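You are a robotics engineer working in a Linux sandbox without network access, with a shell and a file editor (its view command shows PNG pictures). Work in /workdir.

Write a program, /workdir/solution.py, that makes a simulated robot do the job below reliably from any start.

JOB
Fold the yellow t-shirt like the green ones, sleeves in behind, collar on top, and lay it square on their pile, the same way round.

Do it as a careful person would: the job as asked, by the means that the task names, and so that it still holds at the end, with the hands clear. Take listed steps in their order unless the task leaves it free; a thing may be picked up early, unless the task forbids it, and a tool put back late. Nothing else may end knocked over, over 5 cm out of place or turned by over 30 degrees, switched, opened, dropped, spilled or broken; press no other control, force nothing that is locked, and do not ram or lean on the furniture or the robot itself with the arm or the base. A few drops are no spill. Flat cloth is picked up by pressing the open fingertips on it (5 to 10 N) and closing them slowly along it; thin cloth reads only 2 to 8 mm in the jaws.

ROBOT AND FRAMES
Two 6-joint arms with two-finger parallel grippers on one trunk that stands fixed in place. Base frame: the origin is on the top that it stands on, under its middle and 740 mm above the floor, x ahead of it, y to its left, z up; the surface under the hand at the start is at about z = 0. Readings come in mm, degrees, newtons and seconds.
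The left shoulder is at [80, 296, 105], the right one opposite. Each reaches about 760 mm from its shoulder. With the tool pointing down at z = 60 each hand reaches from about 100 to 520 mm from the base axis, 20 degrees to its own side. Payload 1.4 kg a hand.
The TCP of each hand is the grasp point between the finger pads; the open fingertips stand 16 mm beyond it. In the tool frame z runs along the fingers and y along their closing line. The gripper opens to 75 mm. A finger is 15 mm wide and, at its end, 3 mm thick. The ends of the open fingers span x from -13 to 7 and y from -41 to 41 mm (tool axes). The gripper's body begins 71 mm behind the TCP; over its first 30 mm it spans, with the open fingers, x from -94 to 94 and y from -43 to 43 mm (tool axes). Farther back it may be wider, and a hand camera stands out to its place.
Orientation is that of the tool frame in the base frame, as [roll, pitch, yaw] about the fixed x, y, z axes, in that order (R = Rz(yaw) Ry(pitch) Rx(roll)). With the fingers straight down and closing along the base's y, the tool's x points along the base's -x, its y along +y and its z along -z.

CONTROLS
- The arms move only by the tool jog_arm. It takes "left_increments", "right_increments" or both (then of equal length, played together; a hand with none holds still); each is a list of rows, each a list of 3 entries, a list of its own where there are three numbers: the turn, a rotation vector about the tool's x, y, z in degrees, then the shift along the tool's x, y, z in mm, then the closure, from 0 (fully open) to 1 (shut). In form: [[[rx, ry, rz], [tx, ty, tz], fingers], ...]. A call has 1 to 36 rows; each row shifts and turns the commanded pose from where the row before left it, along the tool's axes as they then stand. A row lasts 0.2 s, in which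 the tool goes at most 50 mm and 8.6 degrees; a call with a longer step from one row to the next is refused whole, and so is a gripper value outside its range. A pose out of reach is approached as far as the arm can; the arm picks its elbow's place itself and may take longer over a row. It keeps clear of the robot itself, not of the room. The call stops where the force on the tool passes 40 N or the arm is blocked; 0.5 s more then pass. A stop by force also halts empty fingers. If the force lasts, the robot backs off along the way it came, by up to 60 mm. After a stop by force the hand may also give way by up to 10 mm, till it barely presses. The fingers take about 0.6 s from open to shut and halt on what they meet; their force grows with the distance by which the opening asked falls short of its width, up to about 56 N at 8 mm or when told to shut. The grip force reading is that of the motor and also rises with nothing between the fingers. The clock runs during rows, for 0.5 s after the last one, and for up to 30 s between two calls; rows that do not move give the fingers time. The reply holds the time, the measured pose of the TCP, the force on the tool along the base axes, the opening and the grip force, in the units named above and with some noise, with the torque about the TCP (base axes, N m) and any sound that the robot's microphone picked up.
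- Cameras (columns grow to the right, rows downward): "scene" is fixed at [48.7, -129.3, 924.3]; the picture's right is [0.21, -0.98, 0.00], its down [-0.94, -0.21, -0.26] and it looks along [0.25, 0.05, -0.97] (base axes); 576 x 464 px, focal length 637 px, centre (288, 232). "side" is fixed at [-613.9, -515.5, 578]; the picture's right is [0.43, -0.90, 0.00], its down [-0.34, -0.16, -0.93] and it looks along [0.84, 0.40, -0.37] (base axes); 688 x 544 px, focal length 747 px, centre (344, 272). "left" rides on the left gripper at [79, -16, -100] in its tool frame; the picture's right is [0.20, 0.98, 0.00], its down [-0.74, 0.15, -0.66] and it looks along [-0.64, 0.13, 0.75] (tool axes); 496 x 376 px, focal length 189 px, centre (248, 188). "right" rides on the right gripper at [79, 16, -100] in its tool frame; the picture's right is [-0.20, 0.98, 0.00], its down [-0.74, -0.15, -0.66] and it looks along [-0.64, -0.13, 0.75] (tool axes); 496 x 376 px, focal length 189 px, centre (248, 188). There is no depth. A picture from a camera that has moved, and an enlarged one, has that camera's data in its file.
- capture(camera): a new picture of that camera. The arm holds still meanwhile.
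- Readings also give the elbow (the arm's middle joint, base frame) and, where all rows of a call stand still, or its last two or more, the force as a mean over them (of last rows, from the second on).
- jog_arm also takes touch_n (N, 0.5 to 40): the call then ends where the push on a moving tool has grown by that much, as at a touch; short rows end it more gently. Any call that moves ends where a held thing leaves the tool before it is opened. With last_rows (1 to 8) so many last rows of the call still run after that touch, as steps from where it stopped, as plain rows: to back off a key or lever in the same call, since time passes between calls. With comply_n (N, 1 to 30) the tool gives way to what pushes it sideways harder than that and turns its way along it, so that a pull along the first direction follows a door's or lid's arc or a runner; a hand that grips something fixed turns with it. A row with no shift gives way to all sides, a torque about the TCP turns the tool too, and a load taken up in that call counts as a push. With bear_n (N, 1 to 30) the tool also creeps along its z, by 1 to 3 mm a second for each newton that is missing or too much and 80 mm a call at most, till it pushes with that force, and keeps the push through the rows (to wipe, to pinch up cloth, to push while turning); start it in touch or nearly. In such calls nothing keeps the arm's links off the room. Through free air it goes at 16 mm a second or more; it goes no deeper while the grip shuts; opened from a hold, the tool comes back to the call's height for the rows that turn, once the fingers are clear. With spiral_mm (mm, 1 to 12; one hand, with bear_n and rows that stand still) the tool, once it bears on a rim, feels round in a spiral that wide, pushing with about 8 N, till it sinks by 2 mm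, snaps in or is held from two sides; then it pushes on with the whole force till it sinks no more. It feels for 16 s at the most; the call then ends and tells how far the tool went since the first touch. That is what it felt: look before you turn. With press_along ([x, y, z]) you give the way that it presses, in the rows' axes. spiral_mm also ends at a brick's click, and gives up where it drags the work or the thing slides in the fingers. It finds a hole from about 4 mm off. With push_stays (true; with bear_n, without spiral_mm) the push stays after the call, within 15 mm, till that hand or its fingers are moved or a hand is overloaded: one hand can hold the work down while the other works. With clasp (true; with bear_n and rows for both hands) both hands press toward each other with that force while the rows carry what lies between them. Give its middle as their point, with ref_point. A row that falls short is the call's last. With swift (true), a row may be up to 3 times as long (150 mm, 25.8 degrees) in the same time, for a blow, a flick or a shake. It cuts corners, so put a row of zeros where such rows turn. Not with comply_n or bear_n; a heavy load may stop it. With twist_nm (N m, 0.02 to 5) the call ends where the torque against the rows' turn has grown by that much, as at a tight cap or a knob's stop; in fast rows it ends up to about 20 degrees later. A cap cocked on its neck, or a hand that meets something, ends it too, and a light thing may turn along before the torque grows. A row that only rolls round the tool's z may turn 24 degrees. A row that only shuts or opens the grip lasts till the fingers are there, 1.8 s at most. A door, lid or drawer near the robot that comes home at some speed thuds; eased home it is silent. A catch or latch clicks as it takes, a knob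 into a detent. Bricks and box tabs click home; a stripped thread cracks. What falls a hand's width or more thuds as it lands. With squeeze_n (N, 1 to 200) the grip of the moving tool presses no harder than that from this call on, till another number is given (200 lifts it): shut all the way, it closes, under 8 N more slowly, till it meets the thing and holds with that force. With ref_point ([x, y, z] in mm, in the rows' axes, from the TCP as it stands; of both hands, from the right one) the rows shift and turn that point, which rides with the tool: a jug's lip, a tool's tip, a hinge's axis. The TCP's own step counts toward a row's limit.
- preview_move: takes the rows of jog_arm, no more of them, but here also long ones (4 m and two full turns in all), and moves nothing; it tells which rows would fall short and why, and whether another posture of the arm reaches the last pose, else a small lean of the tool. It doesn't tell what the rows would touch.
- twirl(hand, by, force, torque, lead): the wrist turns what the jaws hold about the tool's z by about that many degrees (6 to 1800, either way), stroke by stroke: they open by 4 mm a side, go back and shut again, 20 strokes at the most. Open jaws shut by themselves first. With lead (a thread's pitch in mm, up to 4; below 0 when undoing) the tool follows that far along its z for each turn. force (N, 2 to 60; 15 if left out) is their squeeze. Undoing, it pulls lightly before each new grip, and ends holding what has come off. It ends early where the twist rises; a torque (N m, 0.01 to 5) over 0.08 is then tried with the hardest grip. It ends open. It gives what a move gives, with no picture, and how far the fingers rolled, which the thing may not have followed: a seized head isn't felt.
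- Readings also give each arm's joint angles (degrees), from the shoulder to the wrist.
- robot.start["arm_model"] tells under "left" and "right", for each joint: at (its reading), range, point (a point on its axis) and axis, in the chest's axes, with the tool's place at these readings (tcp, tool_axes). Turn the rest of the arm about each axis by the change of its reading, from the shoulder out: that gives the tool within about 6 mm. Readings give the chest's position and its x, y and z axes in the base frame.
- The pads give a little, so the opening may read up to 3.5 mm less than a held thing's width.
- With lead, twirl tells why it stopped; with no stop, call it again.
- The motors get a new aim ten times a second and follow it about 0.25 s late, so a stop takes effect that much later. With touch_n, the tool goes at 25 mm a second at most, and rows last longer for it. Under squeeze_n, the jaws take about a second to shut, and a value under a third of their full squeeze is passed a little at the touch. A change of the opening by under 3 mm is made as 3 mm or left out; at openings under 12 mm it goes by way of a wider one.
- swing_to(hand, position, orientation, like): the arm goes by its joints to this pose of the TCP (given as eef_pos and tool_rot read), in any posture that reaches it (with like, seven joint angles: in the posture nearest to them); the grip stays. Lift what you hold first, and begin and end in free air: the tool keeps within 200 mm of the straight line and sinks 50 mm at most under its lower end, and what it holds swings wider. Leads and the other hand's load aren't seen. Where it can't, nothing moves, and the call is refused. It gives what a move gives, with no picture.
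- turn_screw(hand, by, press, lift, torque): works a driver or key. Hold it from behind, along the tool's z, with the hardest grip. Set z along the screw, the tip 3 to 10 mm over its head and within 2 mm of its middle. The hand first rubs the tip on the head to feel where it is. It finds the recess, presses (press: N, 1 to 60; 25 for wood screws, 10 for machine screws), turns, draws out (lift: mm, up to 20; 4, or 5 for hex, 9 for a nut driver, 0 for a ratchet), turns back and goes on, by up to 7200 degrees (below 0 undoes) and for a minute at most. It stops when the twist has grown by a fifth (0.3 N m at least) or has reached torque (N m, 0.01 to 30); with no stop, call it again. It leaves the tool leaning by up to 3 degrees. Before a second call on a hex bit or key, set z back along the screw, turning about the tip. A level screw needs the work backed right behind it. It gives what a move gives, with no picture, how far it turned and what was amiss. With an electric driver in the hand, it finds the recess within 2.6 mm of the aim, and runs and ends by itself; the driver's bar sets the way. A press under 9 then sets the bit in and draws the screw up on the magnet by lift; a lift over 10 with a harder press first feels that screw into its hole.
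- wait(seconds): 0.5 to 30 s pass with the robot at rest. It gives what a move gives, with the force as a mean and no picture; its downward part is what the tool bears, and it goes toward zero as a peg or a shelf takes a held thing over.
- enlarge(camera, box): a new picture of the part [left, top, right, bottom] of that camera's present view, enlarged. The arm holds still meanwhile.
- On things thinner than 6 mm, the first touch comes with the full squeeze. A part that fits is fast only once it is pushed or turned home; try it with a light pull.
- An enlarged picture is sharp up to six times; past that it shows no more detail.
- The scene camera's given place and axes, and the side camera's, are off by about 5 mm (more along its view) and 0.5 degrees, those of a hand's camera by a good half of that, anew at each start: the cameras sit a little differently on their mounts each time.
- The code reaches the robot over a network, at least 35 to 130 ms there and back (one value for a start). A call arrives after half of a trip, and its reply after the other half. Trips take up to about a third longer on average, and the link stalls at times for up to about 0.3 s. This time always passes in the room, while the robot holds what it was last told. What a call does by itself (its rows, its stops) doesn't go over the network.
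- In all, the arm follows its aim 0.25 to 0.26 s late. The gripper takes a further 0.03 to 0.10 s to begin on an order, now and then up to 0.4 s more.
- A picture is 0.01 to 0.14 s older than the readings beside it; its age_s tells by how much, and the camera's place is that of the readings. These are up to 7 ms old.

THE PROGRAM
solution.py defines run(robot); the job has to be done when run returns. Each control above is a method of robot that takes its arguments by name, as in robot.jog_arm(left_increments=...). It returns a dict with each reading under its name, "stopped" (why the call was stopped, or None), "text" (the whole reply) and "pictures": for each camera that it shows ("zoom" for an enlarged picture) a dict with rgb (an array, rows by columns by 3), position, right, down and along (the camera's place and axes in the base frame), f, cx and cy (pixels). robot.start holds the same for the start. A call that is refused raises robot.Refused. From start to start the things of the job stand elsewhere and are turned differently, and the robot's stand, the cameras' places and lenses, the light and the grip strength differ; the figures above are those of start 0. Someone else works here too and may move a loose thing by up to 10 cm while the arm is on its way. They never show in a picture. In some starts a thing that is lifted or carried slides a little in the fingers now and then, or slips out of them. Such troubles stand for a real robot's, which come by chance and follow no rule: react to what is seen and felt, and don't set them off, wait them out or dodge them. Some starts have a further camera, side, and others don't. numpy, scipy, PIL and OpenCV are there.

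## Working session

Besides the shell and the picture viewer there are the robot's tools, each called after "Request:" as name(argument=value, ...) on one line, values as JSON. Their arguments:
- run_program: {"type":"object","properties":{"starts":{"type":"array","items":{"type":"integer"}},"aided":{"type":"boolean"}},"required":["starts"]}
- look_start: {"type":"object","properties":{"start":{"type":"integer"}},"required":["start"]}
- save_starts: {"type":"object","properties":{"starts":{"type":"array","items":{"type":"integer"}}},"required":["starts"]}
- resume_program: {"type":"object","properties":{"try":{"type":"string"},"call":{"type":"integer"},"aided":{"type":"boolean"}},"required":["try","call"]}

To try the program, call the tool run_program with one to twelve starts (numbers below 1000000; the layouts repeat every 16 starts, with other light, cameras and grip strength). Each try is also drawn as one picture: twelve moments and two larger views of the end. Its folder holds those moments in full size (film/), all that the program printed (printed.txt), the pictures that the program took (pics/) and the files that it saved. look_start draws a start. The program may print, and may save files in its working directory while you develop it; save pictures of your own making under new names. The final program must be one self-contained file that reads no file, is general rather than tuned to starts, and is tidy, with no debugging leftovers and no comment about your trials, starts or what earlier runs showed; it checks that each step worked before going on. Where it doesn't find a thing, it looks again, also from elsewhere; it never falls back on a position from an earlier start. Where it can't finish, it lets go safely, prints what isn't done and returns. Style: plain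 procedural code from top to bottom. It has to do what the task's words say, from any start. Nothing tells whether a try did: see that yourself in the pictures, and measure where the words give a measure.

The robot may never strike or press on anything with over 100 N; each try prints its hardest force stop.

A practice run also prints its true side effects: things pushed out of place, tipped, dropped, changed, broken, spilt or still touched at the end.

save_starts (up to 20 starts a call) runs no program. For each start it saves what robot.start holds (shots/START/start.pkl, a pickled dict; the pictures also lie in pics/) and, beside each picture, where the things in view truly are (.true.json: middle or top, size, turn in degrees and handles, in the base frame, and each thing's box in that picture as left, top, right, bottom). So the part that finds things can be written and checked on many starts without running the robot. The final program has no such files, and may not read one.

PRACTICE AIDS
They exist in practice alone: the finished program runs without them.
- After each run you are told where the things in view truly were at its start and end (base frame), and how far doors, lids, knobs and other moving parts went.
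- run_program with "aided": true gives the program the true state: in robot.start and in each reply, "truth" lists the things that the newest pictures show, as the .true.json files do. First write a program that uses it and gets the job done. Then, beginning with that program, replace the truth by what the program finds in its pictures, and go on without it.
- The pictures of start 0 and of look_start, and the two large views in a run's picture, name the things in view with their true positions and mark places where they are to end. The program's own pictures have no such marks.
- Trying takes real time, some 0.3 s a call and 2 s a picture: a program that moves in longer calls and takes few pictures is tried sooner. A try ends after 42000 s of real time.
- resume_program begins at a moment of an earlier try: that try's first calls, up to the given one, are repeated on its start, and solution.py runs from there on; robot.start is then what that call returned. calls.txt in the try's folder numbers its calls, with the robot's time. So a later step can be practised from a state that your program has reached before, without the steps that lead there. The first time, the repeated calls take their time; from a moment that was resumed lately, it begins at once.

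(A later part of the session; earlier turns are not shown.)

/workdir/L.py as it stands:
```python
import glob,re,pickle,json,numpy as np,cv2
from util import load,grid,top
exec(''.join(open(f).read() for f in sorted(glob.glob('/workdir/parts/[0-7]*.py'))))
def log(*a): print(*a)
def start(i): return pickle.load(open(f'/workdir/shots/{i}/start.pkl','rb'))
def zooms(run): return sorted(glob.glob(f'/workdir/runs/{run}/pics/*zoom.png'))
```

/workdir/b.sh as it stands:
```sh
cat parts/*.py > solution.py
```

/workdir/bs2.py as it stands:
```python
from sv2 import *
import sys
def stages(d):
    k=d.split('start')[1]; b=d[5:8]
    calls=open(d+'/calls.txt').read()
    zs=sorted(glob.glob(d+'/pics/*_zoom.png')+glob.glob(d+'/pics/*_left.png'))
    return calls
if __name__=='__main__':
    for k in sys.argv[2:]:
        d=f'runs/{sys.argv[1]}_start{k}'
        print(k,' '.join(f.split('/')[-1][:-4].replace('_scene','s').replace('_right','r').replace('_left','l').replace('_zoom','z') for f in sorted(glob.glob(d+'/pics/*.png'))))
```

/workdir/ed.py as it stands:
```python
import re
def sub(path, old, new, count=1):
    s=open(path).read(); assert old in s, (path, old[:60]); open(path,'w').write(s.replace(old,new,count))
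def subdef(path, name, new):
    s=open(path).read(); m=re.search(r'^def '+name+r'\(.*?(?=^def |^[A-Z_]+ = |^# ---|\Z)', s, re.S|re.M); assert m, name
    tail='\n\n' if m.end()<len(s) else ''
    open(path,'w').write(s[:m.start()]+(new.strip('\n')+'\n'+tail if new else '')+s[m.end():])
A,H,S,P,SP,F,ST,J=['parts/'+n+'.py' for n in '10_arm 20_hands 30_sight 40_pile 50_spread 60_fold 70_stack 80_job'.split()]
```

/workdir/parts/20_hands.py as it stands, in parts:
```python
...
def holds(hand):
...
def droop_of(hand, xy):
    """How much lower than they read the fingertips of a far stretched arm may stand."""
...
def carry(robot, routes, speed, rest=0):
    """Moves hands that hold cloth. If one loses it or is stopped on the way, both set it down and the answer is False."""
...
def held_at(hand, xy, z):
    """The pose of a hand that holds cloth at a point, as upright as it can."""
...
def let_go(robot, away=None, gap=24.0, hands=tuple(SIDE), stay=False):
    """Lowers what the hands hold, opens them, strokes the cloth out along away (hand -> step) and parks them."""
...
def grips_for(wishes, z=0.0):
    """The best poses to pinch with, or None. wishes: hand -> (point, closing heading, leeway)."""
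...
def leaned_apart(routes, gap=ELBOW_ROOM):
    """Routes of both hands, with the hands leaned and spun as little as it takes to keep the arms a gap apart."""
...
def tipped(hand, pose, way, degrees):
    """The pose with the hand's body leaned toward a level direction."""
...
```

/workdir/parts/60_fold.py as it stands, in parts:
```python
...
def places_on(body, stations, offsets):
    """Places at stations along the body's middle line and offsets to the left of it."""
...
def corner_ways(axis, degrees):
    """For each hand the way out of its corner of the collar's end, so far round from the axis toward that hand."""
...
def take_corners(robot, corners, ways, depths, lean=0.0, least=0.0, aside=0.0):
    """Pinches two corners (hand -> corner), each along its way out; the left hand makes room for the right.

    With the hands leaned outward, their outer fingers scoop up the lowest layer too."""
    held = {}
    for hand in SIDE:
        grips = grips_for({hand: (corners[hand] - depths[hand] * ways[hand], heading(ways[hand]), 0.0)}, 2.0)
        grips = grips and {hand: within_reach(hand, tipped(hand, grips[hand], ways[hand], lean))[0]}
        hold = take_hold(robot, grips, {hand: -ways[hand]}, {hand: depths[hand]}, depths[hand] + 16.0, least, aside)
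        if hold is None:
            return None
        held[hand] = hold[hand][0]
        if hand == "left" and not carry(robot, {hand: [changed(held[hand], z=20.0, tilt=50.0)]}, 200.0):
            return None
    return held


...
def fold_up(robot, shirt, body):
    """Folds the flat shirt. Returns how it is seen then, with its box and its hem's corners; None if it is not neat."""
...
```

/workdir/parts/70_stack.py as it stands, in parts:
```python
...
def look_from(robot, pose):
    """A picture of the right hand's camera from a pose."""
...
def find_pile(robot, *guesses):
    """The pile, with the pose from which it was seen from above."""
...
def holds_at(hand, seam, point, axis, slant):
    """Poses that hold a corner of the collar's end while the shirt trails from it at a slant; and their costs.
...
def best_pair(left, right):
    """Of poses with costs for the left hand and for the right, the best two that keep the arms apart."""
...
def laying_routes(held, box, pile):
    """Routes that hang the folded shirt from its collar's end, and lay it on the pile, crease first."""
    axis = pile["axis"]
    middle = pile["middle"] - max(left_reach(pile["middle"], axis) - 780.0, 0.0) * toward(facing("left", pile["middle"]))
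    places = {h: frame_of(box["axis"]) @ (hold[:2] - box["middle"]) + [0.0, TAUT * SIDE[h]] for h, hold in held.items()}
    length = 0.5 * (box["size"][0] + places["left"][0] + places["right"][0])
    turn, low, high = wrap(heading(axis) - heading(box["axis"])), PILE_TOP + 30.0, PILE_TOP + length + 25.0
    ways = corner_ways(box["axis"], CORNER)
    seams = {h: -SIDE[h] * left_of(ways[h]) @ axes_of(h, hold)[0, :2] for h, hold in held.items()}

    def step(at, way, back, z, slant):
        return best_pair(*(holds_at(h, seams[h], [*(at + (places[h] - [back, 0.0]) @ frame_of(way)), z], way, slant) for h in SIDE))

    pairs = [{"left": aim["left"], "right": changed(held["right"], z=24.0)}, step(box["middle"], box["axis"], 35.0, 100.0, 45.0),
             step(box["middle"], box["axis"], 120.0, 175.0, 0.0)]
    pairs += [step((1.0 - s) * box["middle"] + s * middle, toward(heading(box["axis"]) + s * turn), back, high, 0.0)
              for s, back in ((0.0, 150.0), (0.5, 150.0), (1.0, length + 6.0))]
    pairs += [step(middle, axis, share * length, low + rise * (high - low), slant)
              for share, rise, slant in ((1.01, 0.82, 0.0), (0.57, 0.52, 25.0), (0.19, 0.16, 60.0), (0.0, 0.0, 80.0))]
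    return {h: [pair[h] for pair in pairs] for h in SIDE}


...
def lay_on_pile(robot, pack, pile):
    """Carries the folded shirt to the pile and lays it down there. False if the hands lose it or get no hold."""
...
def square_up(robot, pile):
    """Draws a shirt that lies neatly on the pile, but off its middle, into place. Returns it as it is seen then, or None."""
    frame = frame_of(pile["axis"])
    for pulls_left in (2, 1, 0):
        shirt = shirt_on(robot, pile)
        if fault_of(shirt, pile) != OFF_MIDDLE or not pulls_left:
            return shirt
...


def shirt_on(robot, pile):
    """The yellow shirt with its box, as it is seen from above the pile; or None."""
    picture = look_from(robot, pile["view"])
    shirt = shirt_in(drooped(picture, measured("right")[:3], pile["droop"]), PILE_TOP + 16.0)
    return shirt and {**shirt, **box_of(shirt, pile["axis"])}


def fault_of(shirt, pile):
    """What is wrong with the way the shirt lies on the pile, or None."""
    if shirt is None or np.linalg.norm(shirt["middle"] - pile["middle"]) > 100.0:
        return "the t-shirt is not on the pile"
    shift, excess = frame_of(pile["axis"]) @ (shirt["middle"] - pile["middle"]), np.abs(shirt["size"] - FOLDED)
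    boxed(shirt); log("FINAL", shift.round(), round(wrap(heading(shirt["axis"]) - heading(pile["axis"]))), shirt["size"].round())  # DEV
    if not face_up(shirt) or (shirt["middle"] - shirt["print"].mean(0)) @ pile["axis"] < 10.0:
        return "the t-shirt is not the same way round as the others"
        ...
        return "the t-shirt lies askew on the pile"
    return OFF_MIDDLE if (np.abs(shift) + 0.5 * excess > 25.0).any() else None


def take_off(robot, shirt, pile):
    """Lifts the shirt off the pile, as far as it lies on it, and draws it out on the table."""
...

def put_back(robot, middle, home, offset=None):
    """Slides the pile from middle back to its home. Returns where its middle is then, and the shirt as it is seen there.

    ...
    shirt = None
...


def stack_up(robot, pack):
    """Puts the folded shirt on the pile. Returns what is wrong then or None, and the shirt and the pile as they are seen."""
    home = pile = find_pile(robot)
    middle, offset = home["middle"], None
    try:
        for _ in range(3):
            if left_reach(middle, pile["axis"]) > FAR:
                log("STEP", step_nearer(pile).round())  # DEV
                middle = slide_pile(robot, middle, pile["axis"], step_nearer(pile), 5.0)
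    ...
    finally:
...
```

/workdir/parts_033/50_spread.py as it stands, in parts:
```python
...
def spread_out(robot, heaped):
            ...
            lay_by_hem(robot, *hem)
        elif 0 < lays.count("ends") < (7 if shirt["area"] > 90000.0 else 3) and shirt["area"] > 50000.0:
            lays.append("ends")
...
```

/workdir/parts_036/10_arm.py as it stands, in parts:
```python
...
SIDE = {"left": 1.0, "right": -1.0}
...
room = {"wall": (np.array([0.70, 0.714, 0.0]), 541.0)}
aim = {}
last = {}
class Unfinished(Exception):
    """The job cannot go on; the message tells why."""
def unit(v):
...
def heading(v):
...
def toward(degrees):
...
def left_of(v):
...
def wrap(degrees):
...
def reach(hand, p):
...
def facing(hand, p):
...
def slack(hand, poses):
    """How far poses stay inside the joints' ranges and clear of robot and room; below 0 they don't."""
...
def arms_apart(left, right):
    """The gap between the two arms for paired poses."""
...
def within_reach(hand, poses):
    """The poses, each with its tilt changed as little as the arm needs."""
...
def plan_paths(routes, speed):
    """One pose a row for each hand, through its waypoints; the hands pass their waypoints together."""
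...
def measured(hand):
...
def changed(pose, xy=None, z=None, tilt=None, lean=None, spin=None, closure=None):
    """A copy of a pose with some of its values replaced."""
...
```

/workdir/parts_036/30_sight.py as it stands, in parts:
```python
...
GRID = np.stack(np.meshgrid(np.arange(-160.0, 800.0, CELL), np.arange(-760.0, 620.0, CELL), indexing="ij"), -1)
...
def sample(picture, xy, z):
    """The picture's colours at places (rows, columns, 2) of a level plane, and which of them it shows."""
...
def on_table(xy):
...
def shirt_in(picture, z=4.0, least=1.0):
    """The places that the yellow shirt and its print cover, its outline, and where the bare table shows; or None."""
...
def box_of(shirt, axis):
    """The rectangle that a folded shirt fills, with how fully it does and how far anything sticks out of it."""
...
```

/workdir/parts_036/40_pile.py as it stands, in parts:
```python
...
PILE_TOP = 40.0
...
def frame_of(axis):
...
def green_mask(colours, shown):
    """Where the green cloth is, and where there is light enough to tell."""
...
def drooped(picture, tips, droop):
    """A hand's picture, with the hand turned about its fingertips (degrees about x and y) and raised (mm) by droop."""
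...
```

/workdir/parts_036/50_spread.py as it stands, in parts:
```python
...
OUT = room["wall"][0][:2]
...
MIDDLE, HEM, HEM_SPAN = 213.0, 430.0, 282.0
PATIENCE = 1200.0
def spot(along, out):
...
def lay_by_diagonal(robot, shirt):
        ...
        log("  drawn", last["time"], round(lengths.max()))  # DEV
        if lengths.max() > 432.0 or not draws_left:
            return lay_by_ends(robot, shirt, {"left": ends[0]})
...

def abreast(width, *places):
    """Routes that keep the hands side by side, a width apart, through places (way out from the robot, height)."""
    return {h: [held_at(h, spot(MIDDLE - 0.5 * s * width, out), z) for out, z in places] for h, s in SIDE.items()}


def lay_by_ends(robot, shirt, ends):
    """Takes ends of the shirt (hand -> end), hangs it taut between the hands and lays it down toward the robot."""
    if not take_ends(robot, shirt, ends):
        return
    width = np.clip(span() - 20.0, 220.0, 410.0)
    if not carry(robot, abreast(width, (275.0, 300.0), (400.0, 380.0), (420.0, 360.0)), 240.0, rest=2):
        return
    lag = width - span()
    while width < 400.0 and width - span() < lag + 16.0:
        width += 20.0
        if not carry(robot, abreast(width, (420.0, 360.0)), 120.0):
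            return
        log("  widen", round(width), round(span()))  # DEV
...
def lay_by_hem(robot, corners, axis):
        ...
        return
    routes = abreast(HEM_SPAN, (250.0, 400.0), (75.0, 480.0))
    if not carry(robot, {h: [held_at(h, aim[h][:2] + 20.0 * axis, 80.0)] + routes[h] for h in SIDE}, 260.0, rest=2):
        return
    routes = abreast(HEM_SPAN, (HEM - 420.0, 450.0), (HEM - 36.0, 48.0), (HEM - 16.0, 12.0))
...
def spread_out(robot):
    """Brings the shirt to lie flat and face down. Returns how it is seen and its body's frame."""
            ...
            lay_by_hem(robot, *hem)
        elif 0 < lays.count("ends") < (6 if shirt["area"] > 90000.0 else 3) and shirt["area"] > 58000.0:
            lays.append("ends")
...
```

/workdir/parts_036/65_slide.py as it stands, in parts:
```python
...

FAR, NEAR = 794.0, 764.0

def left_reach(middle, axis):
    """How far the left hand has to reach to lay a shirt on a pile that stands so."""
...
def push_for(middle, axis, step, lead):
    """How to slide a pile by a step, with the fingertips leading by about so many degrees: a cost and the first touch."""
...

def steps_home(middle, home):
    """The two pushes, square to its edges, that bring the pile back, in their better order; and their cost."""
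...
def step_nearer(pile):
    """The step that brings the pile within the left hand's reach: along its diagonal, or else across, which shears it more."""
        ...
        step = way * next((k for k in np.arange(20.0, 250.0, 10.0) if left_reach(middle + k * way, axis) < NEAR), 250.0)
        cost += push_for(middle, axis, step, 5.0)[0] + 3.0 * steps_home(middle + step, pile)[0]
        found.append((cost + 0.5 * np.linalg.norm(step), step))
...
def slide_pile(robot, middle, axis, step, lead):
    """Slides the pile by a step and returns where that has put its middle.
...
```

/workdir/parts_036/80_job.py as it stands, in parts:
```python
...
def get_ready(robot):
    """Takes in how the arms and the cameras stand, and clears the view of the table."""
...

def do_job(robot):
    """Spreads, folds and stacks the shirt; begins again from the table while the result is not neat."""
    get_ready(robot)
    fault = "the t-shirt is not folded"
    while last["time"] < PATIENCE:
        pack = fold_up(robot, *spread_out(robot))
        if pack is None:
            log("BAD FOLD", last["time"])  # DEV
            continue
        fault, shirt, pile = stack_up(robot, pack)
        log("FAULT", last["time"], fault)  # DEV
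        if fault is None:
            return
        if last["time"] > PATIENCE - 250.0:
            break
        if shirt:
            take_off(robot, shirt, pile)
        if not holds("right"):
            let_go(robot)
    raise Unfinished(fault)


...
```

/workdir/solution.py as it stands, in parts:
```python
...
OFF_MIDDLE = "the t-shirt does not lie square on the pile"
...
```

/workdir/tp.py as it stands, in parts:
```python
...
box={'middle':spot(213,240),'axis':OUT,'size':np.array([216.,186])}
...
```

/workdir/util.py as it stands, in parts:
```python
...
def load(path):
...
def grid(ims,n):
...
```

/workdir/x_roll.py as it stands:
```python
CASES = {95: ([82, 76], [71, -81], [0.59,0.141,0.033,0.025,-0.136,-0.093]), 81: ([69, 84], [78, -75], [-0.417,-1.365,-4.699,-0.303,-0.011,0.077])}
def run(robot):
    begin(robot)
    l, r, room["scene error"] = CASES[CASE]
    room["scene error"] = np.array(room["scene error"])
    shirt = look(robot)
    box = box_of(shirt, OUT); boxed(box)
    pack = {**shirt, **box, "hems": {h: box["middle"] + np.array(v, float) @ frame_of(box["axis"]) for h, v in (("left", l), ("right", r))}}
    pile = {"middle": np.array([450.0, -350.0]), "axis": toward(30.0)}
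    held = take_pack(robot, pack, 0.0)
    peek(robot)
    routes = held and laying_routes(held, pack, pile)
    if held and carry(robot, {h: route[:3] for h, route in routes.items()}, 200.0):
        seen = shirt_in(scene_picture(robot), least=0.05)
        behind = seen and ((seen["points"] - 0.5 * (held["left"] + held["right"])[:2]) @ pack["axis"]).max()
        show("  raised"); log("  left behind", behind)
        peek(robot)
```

```bash
cd /workdir && grep -l FINAL runs/*/log.txt | tr '\n' ' '; python bs2.py 036 80 81 | cut -c150-; python bs2.py 033 $(ls -d runs/033* | sed 's/.*start//') | cut -c1-3,180-420;  grep -H -E "FINAL|FAULT" runs/03[34]*/log.txt | cut -c6-120
```

```text
runs/017_start1/log.txt runs/017_start10/log.txt runs/017_start11/log.txt runs/017_start2/log.txt runs/017_start5/log.txt runs/017_start6/log.txt runs/017_start7/log.txt runs/017_start9/log.txt runs/018_start17/log.txt runs/018_start18/log.txt runs/018_start21/log.txt runs/018_start24/log.txt runs/018_start26/log.txt runs/019_start32/log.txt runs/019_start33/log.txt runs/019_start34/log.txt runs/019_start35/log.txt runs/019_start38/log.txt runs/019_start39/log.txt runs/019_start40/log.txt runs/019_start42/log.txt runs/019_start43/log.txt runs/020_start32/log.txt runs/021_start32/log.txt runs/022_start32/log.txt runs/023_start32/log.txt runs/025_start32/log.txt runs/028_start32/log.txt runs/029_start32/log.txt runs/030_start48/log.txt runs/030_start49/log.txt runs/030_start55/log.txt runs/030_start58/log.txt runs/030_start59/log.txt runs/036_start80/log.txt runs/036_start81/log.txt runs/036_start86/log.txt runs/036_start91/log.txt 9r 103s 105z 106r 107l 110z 111r 112l 118r 126s 134s 142s 153s 158s 171s 179s 189s 200s 209s 231s 236s 243s 255s
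2s 096s 099l 105r 109s 115s 117r 120r 122r 139r 141r 143r 148l 153r 156r 159s 164s 168l 174r 177s 179z 180r 181l 184z 185r 186l 192r 216r 234r
65 
67 
70 
71 
73 
74 
75 
77 
```

```bash
cd /workdir && python - <<'E'
from L import *
import json
def log(*a): pass
ims=[]
for d,t in (('036_start80','118'),('036_start81','192'),('036_start81','234'),('036_start91','140'),('036_start91','162'),('036_start86','150')):
    p=load(f'runs/{d}/pics/{t}_right.png')
    s=shirt_in(p,PILE_TOP+16); 
    ax=unit(s['points'].mean(0)-s['print'].mean(0)) if len(s['print']) else toward(60)
    b=box_of(s,ax)
    colours,shown=sample(p,GRID,PILE_TOP)
    g,lit=green_mask(colours,shown&on_table(GRID)); m=ndimage.binary_opening(g&lit,iterations=1)
    loc=(GRID[m]-b['middle'])@frame_of(b['axis']).T
    loc=loc[np.linalg.norm(loc,axis=1)<260]
    ext=[np.sort(sg*loc[:,k])[-40]-0.5*b['size'][k] for k in (0,1) for sg in (1,-1)]
    print(d,t,b['size'].round(),np.round(ext),len(loc)*4,(frame_of(b['axis'])@(np.array(p['position'][:2])-b['middle'])).round(),round(p['position'][2]))
    st=np.arange(-170,170,1.); xy=b['middle']-st[:,None,None]*b['axis']-st[None,:,None]*left_of(b['axis'])
    ims.append(sample(p,xy,PILE_TOP+8)[0][...,::-1].astype(np.uint8))
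cv2.imwrite('v/a.png',grid(ims,6))
E
```

```text
036_start80 118 [207. 185.] [-48.   8.   8. -68.] 2252 [-122.   67.] 439
036_start81 192 [208. 189.] [ -3.  16.  16. -72.] 3812 [-66. 135.] 436
036_start81 234 [208. 174.] [  2. -28.   8. -63.] 2120 [ 73. 109.] 452
036_start91 140 [205. 172.] [-165.  -35.   -3. -169.] 348 [ 35. 187.] 538
036_start91 162 [204. 169.] [  9. -39.  10. -62.] 2908 [ 25. 124.] 550
036_start86 150 [157. 164.] [123. -38. 117. -67.] 28476 [ 27. 206.] 536
```

View /workdir/v/a.png

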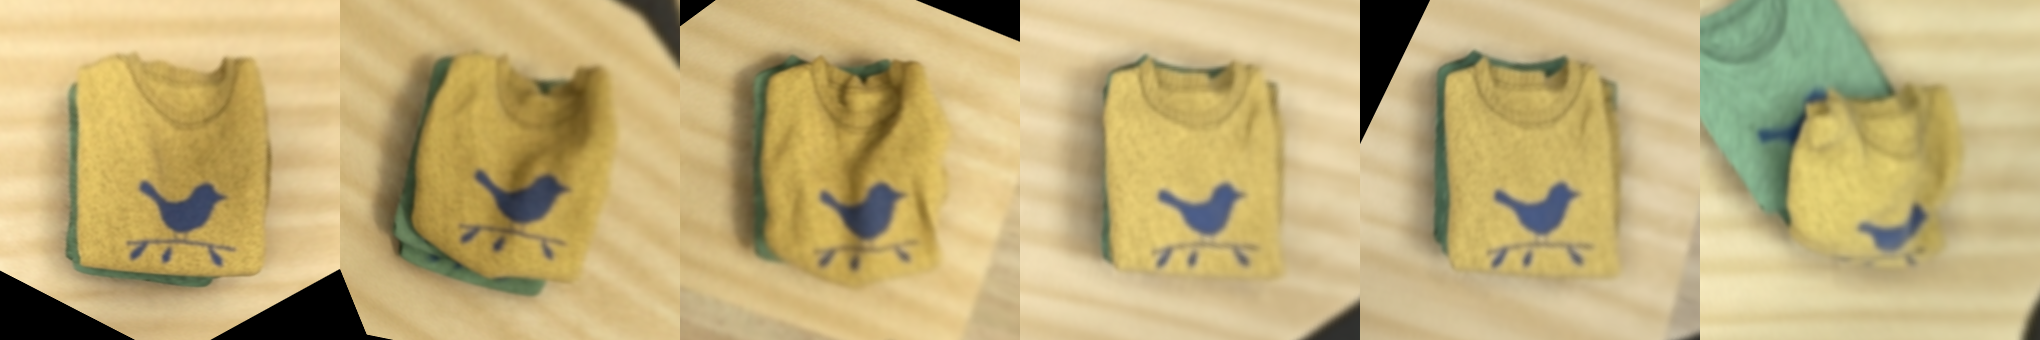

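```bash
cd /workdir && python - <<'E'
from ed import *
SL='parts/65_slide.py'
sub(SL,"FAR, NEAR = 794.0, 764.0","FAR, NEAR = 792.0, 752.0")
sub(ST,'''    axis = pile["axis"]
    middle = pile["middle"] - max(left_reach(pile["middle"], axis) - 780.0, 0.0) * toward(facing("left", pile["middle"]))
''','''    axis, middle = pile["axis"], pile["middle"]
''')
sub(ST,'''    turn, low, high =''','''    farthest = max(reach("left", middle + (places["left"] - [back, 0.0]) @ frame_of(axis)) for back in (0.0, length))
    middle = middle - np.clip(farthest - 780.0, 0.0, 14.0) * toward(facing("left", middle))
    turn, low, high =''')
sub(ST,'''    def step(at, way, back, z, slant):
        return best_pair(*(holds_at(h, seams[h], [*(at + (places[h] - [back, 0.0]) @ frame_of(way)), z], way, slant) for h in SIDE))
''','''    def step(at, way, back, z, slant):
        spots = {h: at + (places[h] - [back, 0.0]) @ frame_of(way) for h in SIDE}
        return best_pair(*(holds_at(h, seams[h], [*xy, max(z, low + 0.45 * droop_of(h, xy))], way, slant) for h, xy in spots.items()))
''')
subdef(ST,'shirt_on','''def shirt_on(robot, pile):
    """The yellow shirt with its box, and how far the green shows beyond that, as seen from above the pile; or None."""
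    picture = drooped(look_from(robot, pile["view"]), measured("right")[:3], pile["droop"])
    shirt = shirt_in(picture, PILE_TOP + 16.0)
    if shirt is None:
        return None
    box, (colours, shown) = box_of(shirt, pile["axis"]), sample(picture, GRID, PILE_TOP)
    green = GRID[ndimage.binary_opening(np.logical_and(*green_mask(colours, shown & on_table(GRID))))]
    beyond = (np.abs((green - box["middle"]) @ frame_of(box["axis"]).T) - 0.5 * box["size"]).max(1)
    return {**shirt, **box, "green": np.sort(np.append(np.zeros(80), beyond[beyond < 140.0]))[-80]}
''')
sub(ST,'shirt["size"].round())  # DEV\n    if not face_up','shirt["size"].round(), "green", round(shirt["green"]))  # DEV\n    if not face_up')
sub(ST,'''    return OFF_MIDDLE if (np.abs(shift) + 0.5 * excess > 25.0).any() else None
''','''    if (np.abs(shift) + 0.5 * excess > 25.0).any():
        return OFF_MIDDLE
    return "the green t-shirts show beside the yellow one" if shirt["green"] > 30.0 else None
''')
subdef(ST,'put_back','''def bring_near(robot):
    """Finds the pile and, if the left hand can't reach over it, slides it nearer. Returns it as it stands then."""
    pile = room["pile"] = find_pile(robot, *([room["pile"]["middle"]] if "pile" in room else []))
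    room.setdefault("home", pile)
    for _ in range(3):
        if left_reach(pile["middle"], pile["axis"]) > FAR:
            log("STEP", step_nearer(pile).round())  # DEV
            room["pile"] = {**pile, "middle": slide_pile(robot, pile["middle"], pile["axis"], step_nearer(pile), 5.0)}
            pile = room["pile"] = find_pile(robot, room["pile"]["middle"])
    let_go(robot)
    return pile


def from_home():
    return np.linalg.norm(room["pile"]["middle"] - room["home"]["middle"]) if "home" in room else 0.0


def put_back(robot, shirt):
    """Slides the pile back to where it stood. A shirt that lies neatly on it shows where it gets to, and is returned as seen there."""
    home = room["home"]
    for tolerance in (24.0, 36.0, 42.0):
        if from_home() < tolerance:
            break
        pile, middle, before = room["pile"], room["pile"]["middle"], shirt
        for step in steps_home(pile, home["middle"])[1]:
            log("STEP", step.round())  # DEV
            middle = slide_pile(robot, middle, pile["axis"], step, 20.0)
        room["pile"] = {**home, "middle": middle, "axis": pile["axis"]}
        shirt = before and shirt_on(robot, room["pile"])
        if shirt:
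            room["pile"]["middle"] = pile["middle"] + shirt["middle"] - before["middle"]
            room["pile"]["axis"] = toward(heading(pile["axis"]) + heading(shirt["axis"]) - heading(before["axis"]))
        log("BACK", last["time"], (room["pile"]["middle"] - home["middle"]).round())  # DEV
    return shirt
''')
subdef(ST,'stack_up','''def stack_up(robot, pack):
    """Puts the folded shirt on the pile, and the pile back in its place if it lies well. Returns the shirt as it is seen then."""
    pile = bring_near(robot)
    if not lay_on_pile(robot, pack, pile):
        let_go(robot)
    shirt = square_up(robot, pile)
    return shirt if fault_of(shirt, pile) else put_back(robot, shirt)
''')
subdef(SL,'steps_home','''def steps_home(pile, home):
    """The two pushes, square to its edges, that bring the pile to its home, in their better order; and their cost."""
    steps = [way * ((home - pile["middle"]) @ way) for way in frame_of(pile["axis"])]
    steps = [step for step in steps if np.linalg.norm(step) > 14.0]
    orders = [(sum(push_for(pile["middle"] + sum(order[:k]), pile["axis"], step, 15.0)[0] for k, step in enumerate(order)), order)
              for order in (steps, steps[::-1])]
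    return min(orders, key=lambda order: order[0])
''')
sub(SL,'steps_home(middle + step, pile)[0]','steps_home({**pile, "middle": middle + step}, middle)[0]')
subdef(J,'do_job','''def do_job(robot):
    """Spreads, folds and stacks the shirt; begins again from the table while the result is not neat."""
    fault = "the t-shirt is not folded"
    while last["time"] < PATIENCE:
        pack = fold_up(robot, *spread_out(robot))
        if pack is None:
            log("BAD FOLD", last["time"])  # DEV
            continue
        shirt = stack_up(robot, pack)
        fault = fault_of(shirt, room["pile"])
        log("FAULT", last["time"], fault)  # DEV
        if fault is None:
            return
        if last["time"] > PATIENCE - 250.0:
            break
        if shirt:
            take_off(robot, shirt, room["pile"])
        if not holds("right"):
            let_go(robot)
    raise Unfinished(fault)
''')
subdef(J,'run','''def run(robot):
    get_ready(robot)
    try:
        do_job(robot)
        print("The t-shirt lies folded on the pile.")
    except Unfinished as why:
        log("UNFINISHED", why)  # DEV
        print("Not done:", why)
        let_go(robot)
        if "home" in room:
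            put_back(robot, None)
    if from_home() > 48.0:
        print("Not done: the pile is not back in its place")
    let_go(robot)
''')
sub(SP,"lengths.max() > 432.0","lengths.max() > 412.0")
sub(SP,'shirt["area"] > 58000.0','shirt["area"] > 50000.0')
E
cat tq.py; sh b.sh; python tq.py; python tp.py 0 2 3 4 9 1n 6n 7n 10n 11n 13n 15 | cut -c1-260
```

```text
from L import *
from pv import XY
import time
for k in range(16):
    x,y,hd=XY[k]; p={'middle':np.array([x,y],float),'axis':toward(hd)}
    if left_reach(p['middle'],p['axis'])<FAR-12: continue
    s=step_nearer(p); out=''; m=p['middle']
    for st,ld in [(s,5.)]+[(q,15.) for q in steps_home(m+s,p)[1]]:
        c,q=push_for(m,p['axis'],st,ld); ax=axes_of('right',q)[0]; m=m+st
        out+=f' | {np.linalg.norm(st):.0f}@{wrap(heading(st)-hd):.0f} c{c:.0f} {q[:2].round().astype(int).tolist()} lead {np.degrees(np.arctan2(ax[:2,2]@unit(st),-ax[2,2])):.0f} dz {ax[2,1]*75*(1-q[6]):.0f}'
    print(k,round(left_reach(p['middle'],p['axis'])),(p['middle']+s).round(),out.replace(', ',','))
{'left': [320.0, 96.0, 4.0, 17.0, -5.0, -74.0, 1.0], 'right': [394.0, 24.0, 4.0, 13.0, 19.0, -9.0, 1.0]} [71.87972931] [15.68578512]
0 [ 449. -400.] 746 [[11, 23, 36, 59, 5, 5, 9, 7, 5], [34, 4, 3, 3, 1, 2, 2, 8, 11]] path [np.float64(4.7), np.float64(0.8)] arms 76.0 35 [749, 748, 741, 741, 742]
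2 [ 500. -366.] 743 [[11, 23, 36, 65, 9, 10, 13, 11, 8], [34, 4, 3, 2, 4, 2, 3, 2, 8]] path [np.float64(8.2), np.float64(1.1)] arms 72.0 34 [745, 745, 738, 738, 740]
3 [ 450. -426.] 780 [[11, 23, 36, 64, 2, 15, 4, 4, 4], [34, 4, 3, 4, 4, 1, 1, 6, 3]] path [np.float64(4.3), np.float64(0.5)] arms 77.0 35 [753, 753, 759, 768, 775]
4 [ 472. -367.] 731 [[11, 23, 36, 64, 8, 6, 18, 6, 15], [34, 4, 3, 1, 4, 2, 4, 4, 15]] path [np.float64(7.4), np.float64(0.7)] arms 76.0 33 [724, 724, 722, 725, 729]
9 [ 524. -372.] 777 [[11, 23, 36, 69, 5, 3, 4, 5, 1], [34, 4, 3, 3, 6, 2, 4, 17, 26]] path [np.float64(1.3), np.float64(0.6)] arms 68.0 34 [739, 739, 749, 763, 772]
1n [ 366. -345.] 745 [[11, 23, 36, 34, 2, 6, 36, 31, 15], [34, 4, 3, 2, 2, 1, 7, 4, 10]] path [np.float64(5.3), np.float64(0.4)] arms 33.0 37 [753, 750, 697, 654, 634]
6n [ 479. -278.] 750 [[11, 23, 36, 34, 2, 2, 31, 20, 6], [34, 4, 3, 1, 5, 6, 4, 7, 4]] path [np.float64(3.7), np.float64(0.3)] arms 39.0 36 [758, 754, 700, 655, 634]
7n [ 396. -353.] 751 [[11, 23, 36, 38, 1, 6, 21, 31, 16], [34, 4, 3, 4, 1, 2, 2, 5, 5]] path [np.float64(4.9), np.float64(0.3)] arms 36.0 36 [758, 755, 708, 672, 655]
10n [ 458. -318.] 746 [[11, 23, 36, 43, 2, 3, 6, 33, 19], [34, 4, 3, 1, 5, 2, 4, 2, 8]] path [np.float64(4.0), np.float64(1.1)] arms 34.0 37 [753, 751, 706, 672, 656]
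11n [ 461. -331.] 747 [[11, 23, 36, 49, 1, 2, 14, 29, 23], [34, 4, 3, 3, 5, 2, 4, 2, 5]] path [np.float64(-0.4), np.float64(0.3)] arms 60.0 36 [754, 751, 713, 684, 671]
13n [ 466. -349.] 746 [[11, 23, 36, 49, 2, 4, 8, 27, 30], [34, 4, 3, 2, 4, 2, 3, 7, 11]] path [np.float64(2.6), np.float64(1.2)] arms 71.0 35 [751, 749, 721, 701, 692]
15 [ 479. -364.] 767 [[11, 23, 36, 49, 3, 2, 1, 18, 26], [34, 4, 3, 3, 5, 2, 1, 3, 1]] path [np.float64(2.7), np.float64(0.9)] arms 63.0 36 [773, 771, 741, 721, 712]Traceback (most recent call last):
  File "/workdir/tq.py", line 8, in <module>
    for st,ld in [(s,5.)]+[(q,15.) for q in steps_home(m+s,p)[1]]:
                                            ~~~~~~~~~~^^^^^^^
  File "<string>", line 1264, in steps_home
IndexError: only integers, slices (`:`), ellipsis (`...`), numpy.newaxis (`None`) and integer or boolean arrays are valid indices
```

```bash
cd /workdir && python - <<'E'
from ed import *
sub('tq.py',"steps_home(m+s,p)[1]","steps_home({**p,'middle':m+s},m)[1]")
subdef(SP,'abreast','''def abreast(width, *places):
    """Routes that keep the hands side by side, a width apart, through places (way out from the robot, height)."""
    return leaned_apart({h: [held_at(h, spot(MIDDLE - 0.5 * s * width, out), z) for out, z in places] for h, s in SIDE.items()})


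def swung_round(routes):
    """The routes with a way into them on which the hands swing round each other instead of closing in."""
    now, then = (np.array([poses[hand][:3] for hand in SIDE]) for poses in (aim, {h: route[0] for h, route in routes.items()}))
    lines = [(ends[0] - ends[1])[:2] for ends in (now, then)]
    lead = {hand: [] for hand in SIDE}
    for s in (0.2, 0.45, 0.7):
        middle = (1.0 - s) * now.mean(0) + s * then.mean(0)
        half = 0.5 * np.linalg.norm(lines, axis=1) @ [1.0 - s, s] * toward(heading(lines[0]) + s * wrap(heading(lines[1]) - heading(lines[0])))
        for hand, side in SIDE.items():
            lead[hand].append(held_at(hand, middle[:2] + side * half, middle[2]))
    return {hand: poses + routes[hand] for hand, poses in leaned_apart(lead).items()}
''')
sub(SP,"carry(robot, abreast(width, (275.0, 300.0), (400.0, 380.0), (420.0, 360.0)), 240.0, rest=2)","carry(robot, swung_round(abreast(width, (275.0, 300.0), (400.0, 380.0), (420.0, 360.0))), 240.0, rest=2)")
sub(SP,'''    routes = abreast(HEM_SPAN, (250.0, 400.0), (75.0, 480.0))
    if not carry(robot, {h: [held_at(h, aim[h][:2] + 20.0 * axis, 80.0)] + routes[h] for h in SIDE}, 260.0, rest=2):
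''','''    if not carry(robot, swung_round(abreast(HEM_SPAN, (250.0, 400.0), (75.0, 480.0))), 260.0, rest=2):
''')
E
python tq.py; python - <<'E'
from L import *
for l,r,w in (([377,199,-14,1,0,6],[92,66,-15,1,0,2],295),([370,261,-12,1,1,42],[216,117,-15,7,0,-3],220),([411,148,-15,1,-1,-5],[159,32,-13,1,1,14],258),([200,129,-12,1,-2,-60],[250,-270,-12,0,0,0],390),([330,250,-12,0,0,30],[520,60,-20,30,0,0],282),([110,36,-12,1,-3,-35],[343,-168,-12,2,1,69],282),([329,130,-12,-2,-4,-41],[88,103,-15,2,1,77],220)):
    aim['left']=np.array(l+[1.],float); aim['right']=np.array(r+[1.],float)
    ro=swung_round(abreast(w,(275.,300.),(400.,380.),(420.,360.))); q=plan_paths(ro,240.)
    print(arms_apart(aim['left'],aim['right']).round(),arms_apart(q['left'],q['right']).round().astype(int).tolist(),[slack(h,q[h]).min().round() for h in SIDE])
E
```

```text
1 895 [ 366. -345.]  | 150@36 c38 [424,-620] lead -20 dz 6 | 88@-90 c0 [272,-303] lead 15 dz 0 | 121@-180 c23 [497,-268] lead -5 dz -3
6 860 [ 479. -278.]  | 110@36 c137 [580,-497] lead -36 dz 11 | 89@-180 c33 [502,-157] lead -15 dz -3 | 65@-90 c0 [360,-346] lead 15 dz 0
7 830 [ 396. -353.]  | 80@36 c21 [422,-562] lead -15 dz 0 | 65@180 c13 [456,-244] lead 5 dz -3 | 47@-90 c8 [275,-359] lead 10 dz -3
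10 815 [ 458. -318.]  | 70@36 c39 [493,-516] lead -20 dz 6 | 57@-180 c33 [512,-207] lead -15 dz -3 | 41@-90 c0 [340,-324] lead 15 dz 0
11 852 [ 461. -331.]  | 110@36 c50 [478,-572] lead -20 dz 8 | 89@-180 c42 [527,-226] lead -20 dz -3 | 65@-90 c0 [327,-352] lead 15 dz 0
13 909 [ 466. -349.]  | 180@36 c82 [439,-659] lead -25 dz 11 | 146@-180 c58 [547,-255] lead -25 dz -3 | 106@-90 c0 [292,-391] lead 15 dz -0
[42.] [52, 87, 126, 133, 127, 135, 148, 161, 170, 175, 183, 196, 202, 206, 210, 212, 204] [np.float64(0.0), np.float64(2.0)]
[54.] [52, 42, 37, 48, 50, 66, 82, 96, 113, 124, 127, 129, 130, 124] [np.float64(0.0), np.float64(3.0)]
[79.] [78, 91, 100, 101, 116, 130, 148, 150, 157, 169, 178, 184, 189, 192, 186] [np.float64(1.0), np.float64(2.0)]
[279.] [271, 267, 263, 263, 279, 295, 304, 310, 315, 314, 315, 312, 310, 309, 300] [np.float64(0.0), np.float64(-1.0)]
[101.] [99, 96, 96, 109, 130, 150, 165, 179, 186, 188, 189, 190, 181] [np.float64(0.0), np.float64(4.0)]
[91.] [89, 84, 79, 89, 104, 117, 131, 144, 155, 159, 163, 166, 166] [np.float64(0.0), np.float64(1.0)]
[43.] [33, 41, 41, 64, 103, 102, 112, 127, 106, 96, 102, 109, 114, 118, 118] [np.float64(0.0), np.float64(2.0)]
```

```bash
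cd /workdir && sed -i 's/^CAP = .*/CAP = 340.0/' parts/05_dev.py && sh b.sh && timeout 550 python t.py STRIP,past,BOX,FINAL,FAULT,REACH,ARMS,STOP,BACK,UNFIN,NO 1 0 2>&1 | cut -c1-200 | tail -50
```

```text
STRIP 66.0 1.0 [150, 150, 151, 151, 151, 151, 152, 153, 152, 152, 153, 152, 153, 172, 196, 194, 193, 190, 180] 112.0
  past 75.2 [-13, -12, -10, -9, -8, -6, -5, -3, -2, -1, -1, 2, 2, 4, 5, 6, 8, 9] [-8. 12.]
  past 76.2 [-13, -12, -10, -9, -8, -6, -5, -3, -2, -1, -1, 2, 2, 4, 5, 6, 8, 9] [-8. 12.]
  past 77.2 [-13, -12, -10, -9, -8, -6, -5, -3, -2, -1, -1, 2, 2, 4, 5, 6, 8, 9] [-8. 12.]
STRIP 82.6 -1.0 [81, 80, 81, 81, 81, 82, 82, 82, 82, 83, 82, 83, 82, 83, 84, 83, 84, 83, 84] 3.0
STRIP 82.6 1.0 [75, 74, 76, 76, 76, 78, 77, 77, 78, 79, 79, 80, 81, 81, 82, 82, 83, 84, 84] 4.0
ARMS 17.0 0 10 [[109, -80, 27, 30, 9, 10], [185, -161, 6, 3, 11, 50]]
BOX 108.2 [293.  17.] 45 [210. 177.] 1.0 10
BOX 183.8 [ 365. -344.] 67 [206. 170.] 0.99 8
FINAL [-2.  5.] 1 [206. 170.] green 0
BOX 183.8 [ 365. -344.] 67 [206. 170.] 0.99 8
FINAL [-2.  5.] 1 [206. 170.] green 0
BACK 211.6 [ 4. -0.]
BOX 211.6 [ 401. -491.] 67 [203. 170.] 1.0 8
FINAL [-2.  5.] 1 [203. 170.] green 0
FAULT 211.6 None
Not done: the pile of green t-shirts can't be seen
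== 0 T 251.0 cpu 9.6
STRIP 52.0 -1.0 [163, 161, 159, 158, 159, 157, 158, 159, 159, 160, 160, 160, 184, 190, 185, 181, 178, 178, 167, 131] 105.0
STRIP 52.0 1.0 [154, 155, 158, 157, 159, 160, 159, 158, 159, 160, 159, 161, 170, 178, 185, 189, 185, 176, 157, 129] 106.0
  past 60.8 [-16, -16, -14, -12, -11, -10, -8, -7, -5, -3, -3, -1, 1, 3, 4, 6, 6, 8] [-8.  7.]
  past 61.8 [-16, -16, -14, -12, -11, -10, -8, -7, -5, -3, -3, -1, 1, 3, 4, 6, 6, 8] [-8.  7.]
STRIP 66.0 -1.0 [72, 71, 73, 72, 73, 75, 74, 76, 75, 76, 78, 77, 78, 80, 79, 80, 82, 81, 82, 84] 3.0
STRIP 66.0 1.0 [162, 160, 161, 160, 160, 159, 159, 159, 158, 158, 157, 158, 156, 162, 201, 198, 196, 193, 189, 155] 117.0
  past 75.4 [-3, -2, -1, 0, 1, 1, 2, 3, 4, 4, 6, 6, 7, 8, 9, 10, 10, 11] [-0. 18.]
  past 76.6 [-3, -2, -1, 0, 1, 1, 2, 3, 4, 4, 6, 6, 7, 8, 9, 10, 10, 11] [-0. 18.]
  past 77.8 [-3, -2, -1, 0, 1, 1, 2, 3, 4, 4, 6, 6, 7, 8, 9, 10, 10, 11] [-0. 18.]
STRIP 83.2 -1.0 [72, 71, 73, 72, 73, 75, 74, 76, 75, 76, 78, 77, 78, 80, 79, 80, 82, 81, 82, 84] 3.0
STRIP 83.2 1.0 [85, 86, 86, 86, 85, 85, 85, 84, 85, 85, 85, 85, 84, 85, 85, 85, 85, 84, 85, 85] 5.0
BOX 108.6 [300.  18.] 44 [211. 176.] 1.0 8
BOX 161.6 [ 444. -404.] 29 [203. 168.] 1.0 8
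FINAL [-8.  3.] 0 [203. 168.] green 0
BOX 161.6 [ 444. -404.] 29 [203. 168.] 1.0 8
FINAL [-8.  3.] 0 [203. 168.] green 0
BOX 161.6 [ 444. -404.] 29 [203. 168.] 1.0 8
FINAL [-8.  3.] 0 [203. 168.] green 0
FAULT 161.6 the t-shirt is not folded neatly to the size of the others
STRIP 175.8 -1.0 [163, 161, 159, 158, 159, 157, 158, 159, 159, 160, 160, 160, 184, 190, 185, 181, 178, 178, 167, 131] 105.0
STRIP 175.8 1.0 [154, 155, 158, 157, 159, 160, 159, 158, 159, 160, 159, 161, 170, 178, 185, 189, 185, 176, 157, 129] 106.0
  past 184.8 [-16, -16, -14, -12, -11, -10, -8, -7, -5, -3, -3, -1, 1, 3, 4, 6, 6, 8] [-8.  7.]
  past 185.8 [-16, -16, -14, -12, -11, -10, -8, -7, -5, -3, -3, -1, 1, 3, 4, 6, 6, 8] [-8.  7.]
STRIP 190.0 -1.0 [72, 71, 73, 72, 73, 75, 74, 76, 75, 76, 78, 77, 78, 80, 79, 80, 82, 81, 82, 84] 3.0
STRIP 190.0 1.0 [162, 160, 161, 160, 160, 159, 159, 159, 158, 158, 157, 158, 156, 162, 201, 198, 196, 193, 189, 155] 117.0
  past 199.4 [-3, -2, -1, 0, 1, 1, 2, 3, 4, 4, 6, 6, 7, 8, 9, 10, 10, 11] [-0. 18.]
  past 200.6 [-3, -2, -1, 0, 1, 1, 2, 3, 4, 4, 6, 6, 7, 8, 9, 10, 10, 11] [-0. 18.]
  past 201.8 [-3, -2, -1, 0, 1, 1, 2, 3, 4, 4, 6, 6, 7, 8, 9, 10, 10, 11] [-0. 18.]
STRIP 207.2 -1.0 [72, 71, 73, 72, 73, 75, 74, 76, 75, 76, 78, 77, 78, 80, 79, 80, 82, 81, 82, 84] 3.0
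STRIP 207.2 1.0 [85, 86, 86, 86, 85, 85, 85, 84, 85, 85, 85, 85, 84, 85, 85, 85, 85, 84, 85, 85] 5.0
BOX 232.6 [300.  18.] 44 [211. 176.] 1.0 8
UNFINISHED the pile of green t-shirts can't be seen
```

```bash
cd /workdir && python - <<'E'
from L import *
axis=-OUT; across=left_of(axis)
for hem_t,hem_n,w in ((213,430,80),(205,420,76),(225,440,76),(213,415,84)):
    body={'hem':spot(hem_t,hem_n),'axis':axis}
    corners={'left':places_on(body,392,-w),'right':places_on(body,405,w-6)}
    ways=corner_ways(axis,45.); g={}
    for h,s in SIDE.items():
        c=corners[h]+10*(axis+s*across)*1
        q=grips_for({h:(c-28*ways[h],heading(ways[h]),0.)},2.)[h]; g[h]=within_reach(h,tipped(h,q,ways[h],6.))[0]
    L=within_reach('left',changed(g['left'],z=20.,tilt=50.))[0]
    print(hem_t,hem_n,w,g['left'].round(),g['right'].round(),slack('left',g['left']).round(),L.round(),arms_apart(L,g['right']).round())
    best=[]
    for lean in range(-20,41,10):
        L=within_reach('left',changed(g['left'],z=20.,tilt=50.,lean=lean))[0]; best.append((lean,int(L[3]),int(slack('left',L)[0]),int(arms_apart(L,g['right'])[0])))
    print('   ',best)
E
grep -h ARMS runs/036*/log.txt | cut -c1-120 | head -20
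```

```text
213 430 80 [150. -80.   2.   1.   6.  13.   0.] [ 208. -155.    2.    4.    4.   44.    0.] [22.] [150. -80.  20.  47.   6.  13.   0.] [30.]
    [(-20, 47, 0, 42), (-10, 47, 2, 39), (0, 47, 3, 33), (10, 47, 2, 27), (20, 44, 1, 17), (30, 5, 1, -46), (40, -4, -1, -37)]
205 420 76 [140. -84.   2.   1.   6.  11.   0.] [ 192. -154.    2.    4.    4.   47.    0.] [19.] [140. -84.  20.  47.   6.  11.   0.] [25.]
    [(-20, 47, 0, 32), (-10, 47, 2, 35), (0, 47, 3, 28), (10, 47, 2, 22), (20, 41, 0, 6), (30, -1, 1, -58), (40, -4, -5, -42)]
225 440 76 [168. -84.   2.   2.   6.  15.   0.] [ 221. -154.    2.    4.    4.   42.    0.] [21.] [168. -84.  20.  47.   6.  15.   0.] [23.]
    [(-20, 44, 3, 32), (-10, 47, 2, 34), (0, 47, 3, 26), (10, 47, 2, 19), (20, 47, 1, 13), (30, 44, 1, 3), (40, 5, 1, -42)]
213 415 84 [136. -88.   2.   1.   6.  11.   0.] [ 200. -169.    2.    4.    4.   43.    0.] [17.] [136. -88.  20.  47.   6.  11.   0.] [37.]
    [(-20, 47, 0, 47), (-10, 47, 2, 44), (0, 47, 3, 39), (10, 47, 2, 35), (20, 14, 0, -27), (30, -1, 0, -43), (40, -4, -6, -30)]
ARMS 3.0 4 16 [[313, 176, 126, 0, 0, 6], [253, 10, 125, 4, 0, 3]]
ARMS -34.0 2 14 [[328, 208, 97, 0, 0, 41], [288, 61, 93, 6, 0, -3]]
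ARMS -3.0 0 14 [[327, 240, 95, -1, 1, 42], [262, 64, 84, 4, 0, -3]]
ARMS -24.0 0 19 [[309, 250, 121, 1, 1, 40], [261, 74, 44, 3, 0, -3]]
ARMS 15.0 11 14 [[313, 146, 83, -3, -3, -48], [119, 59, 83, 0, 0, 75]]
ARMS -46.0 3 15 [[304, 103, 150, 4, 0, -53], [172, 51, 150, 5, 0, 81]]
ARMS -5.0 3 15 [[340, 143, 120, 1, 0, -5], [283, -2, 122, 4, 0, 14]]
ARMS 1.0 0 1 [[349, 142, 70, 0, -1, -5], [272, 0, 70, 3, 1, 14]]
ARMS 20.0 0 13 [[357, 232, 5, 2, 4, -58], [101, 106, 11, -4, 3, 36]]
ARMS -46.0 4 15 [[279, 125, 147, 3, 0, -13], [267, 20, 147, 9, 1, -19]]
ARMS -17.0 0 1 [[289, 121, 70, 0, 0, -12], [217, 44, 86, 5, 2, -19]]
ARMS -8.0 0 14 [[285, 136, 148, 2, 0, -12], [218, 30, 140, 7, 2, -19]]
ARMS -1.0 0 16 [[278, 165, 124, 1, 0, -12], [215, 42, 92, 5, 2, -19]]
ARMS 5.0 2 14 [[322, 194, 121, -3, 0, -53], [184, 45, 121, 3, 0, 42]]
ARMS -34.0 2 14 [[311, 182, 93, 0, 0, 9], [270, 49, 94, 4, 0, 5]]
ARMS 3.0 0 13 [[316, 206, 92, 0, 1, 9], [239, 55, 98, 4, 0, 5]]
ARMS 6.0 0 13 [[320, 196, 106, -2, 1, 9], [235, 65, 106, 5, 0, 5]]
```

```bash
cd /workdir && python - <<'E'
from ed import *
sub(F,"z=20.0, tilt=50.0)","z=20.0, tilt=50.0, lean=-8.0)")
E
sh b.sh; python -c "import solution"
```

```text
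(no output)
```

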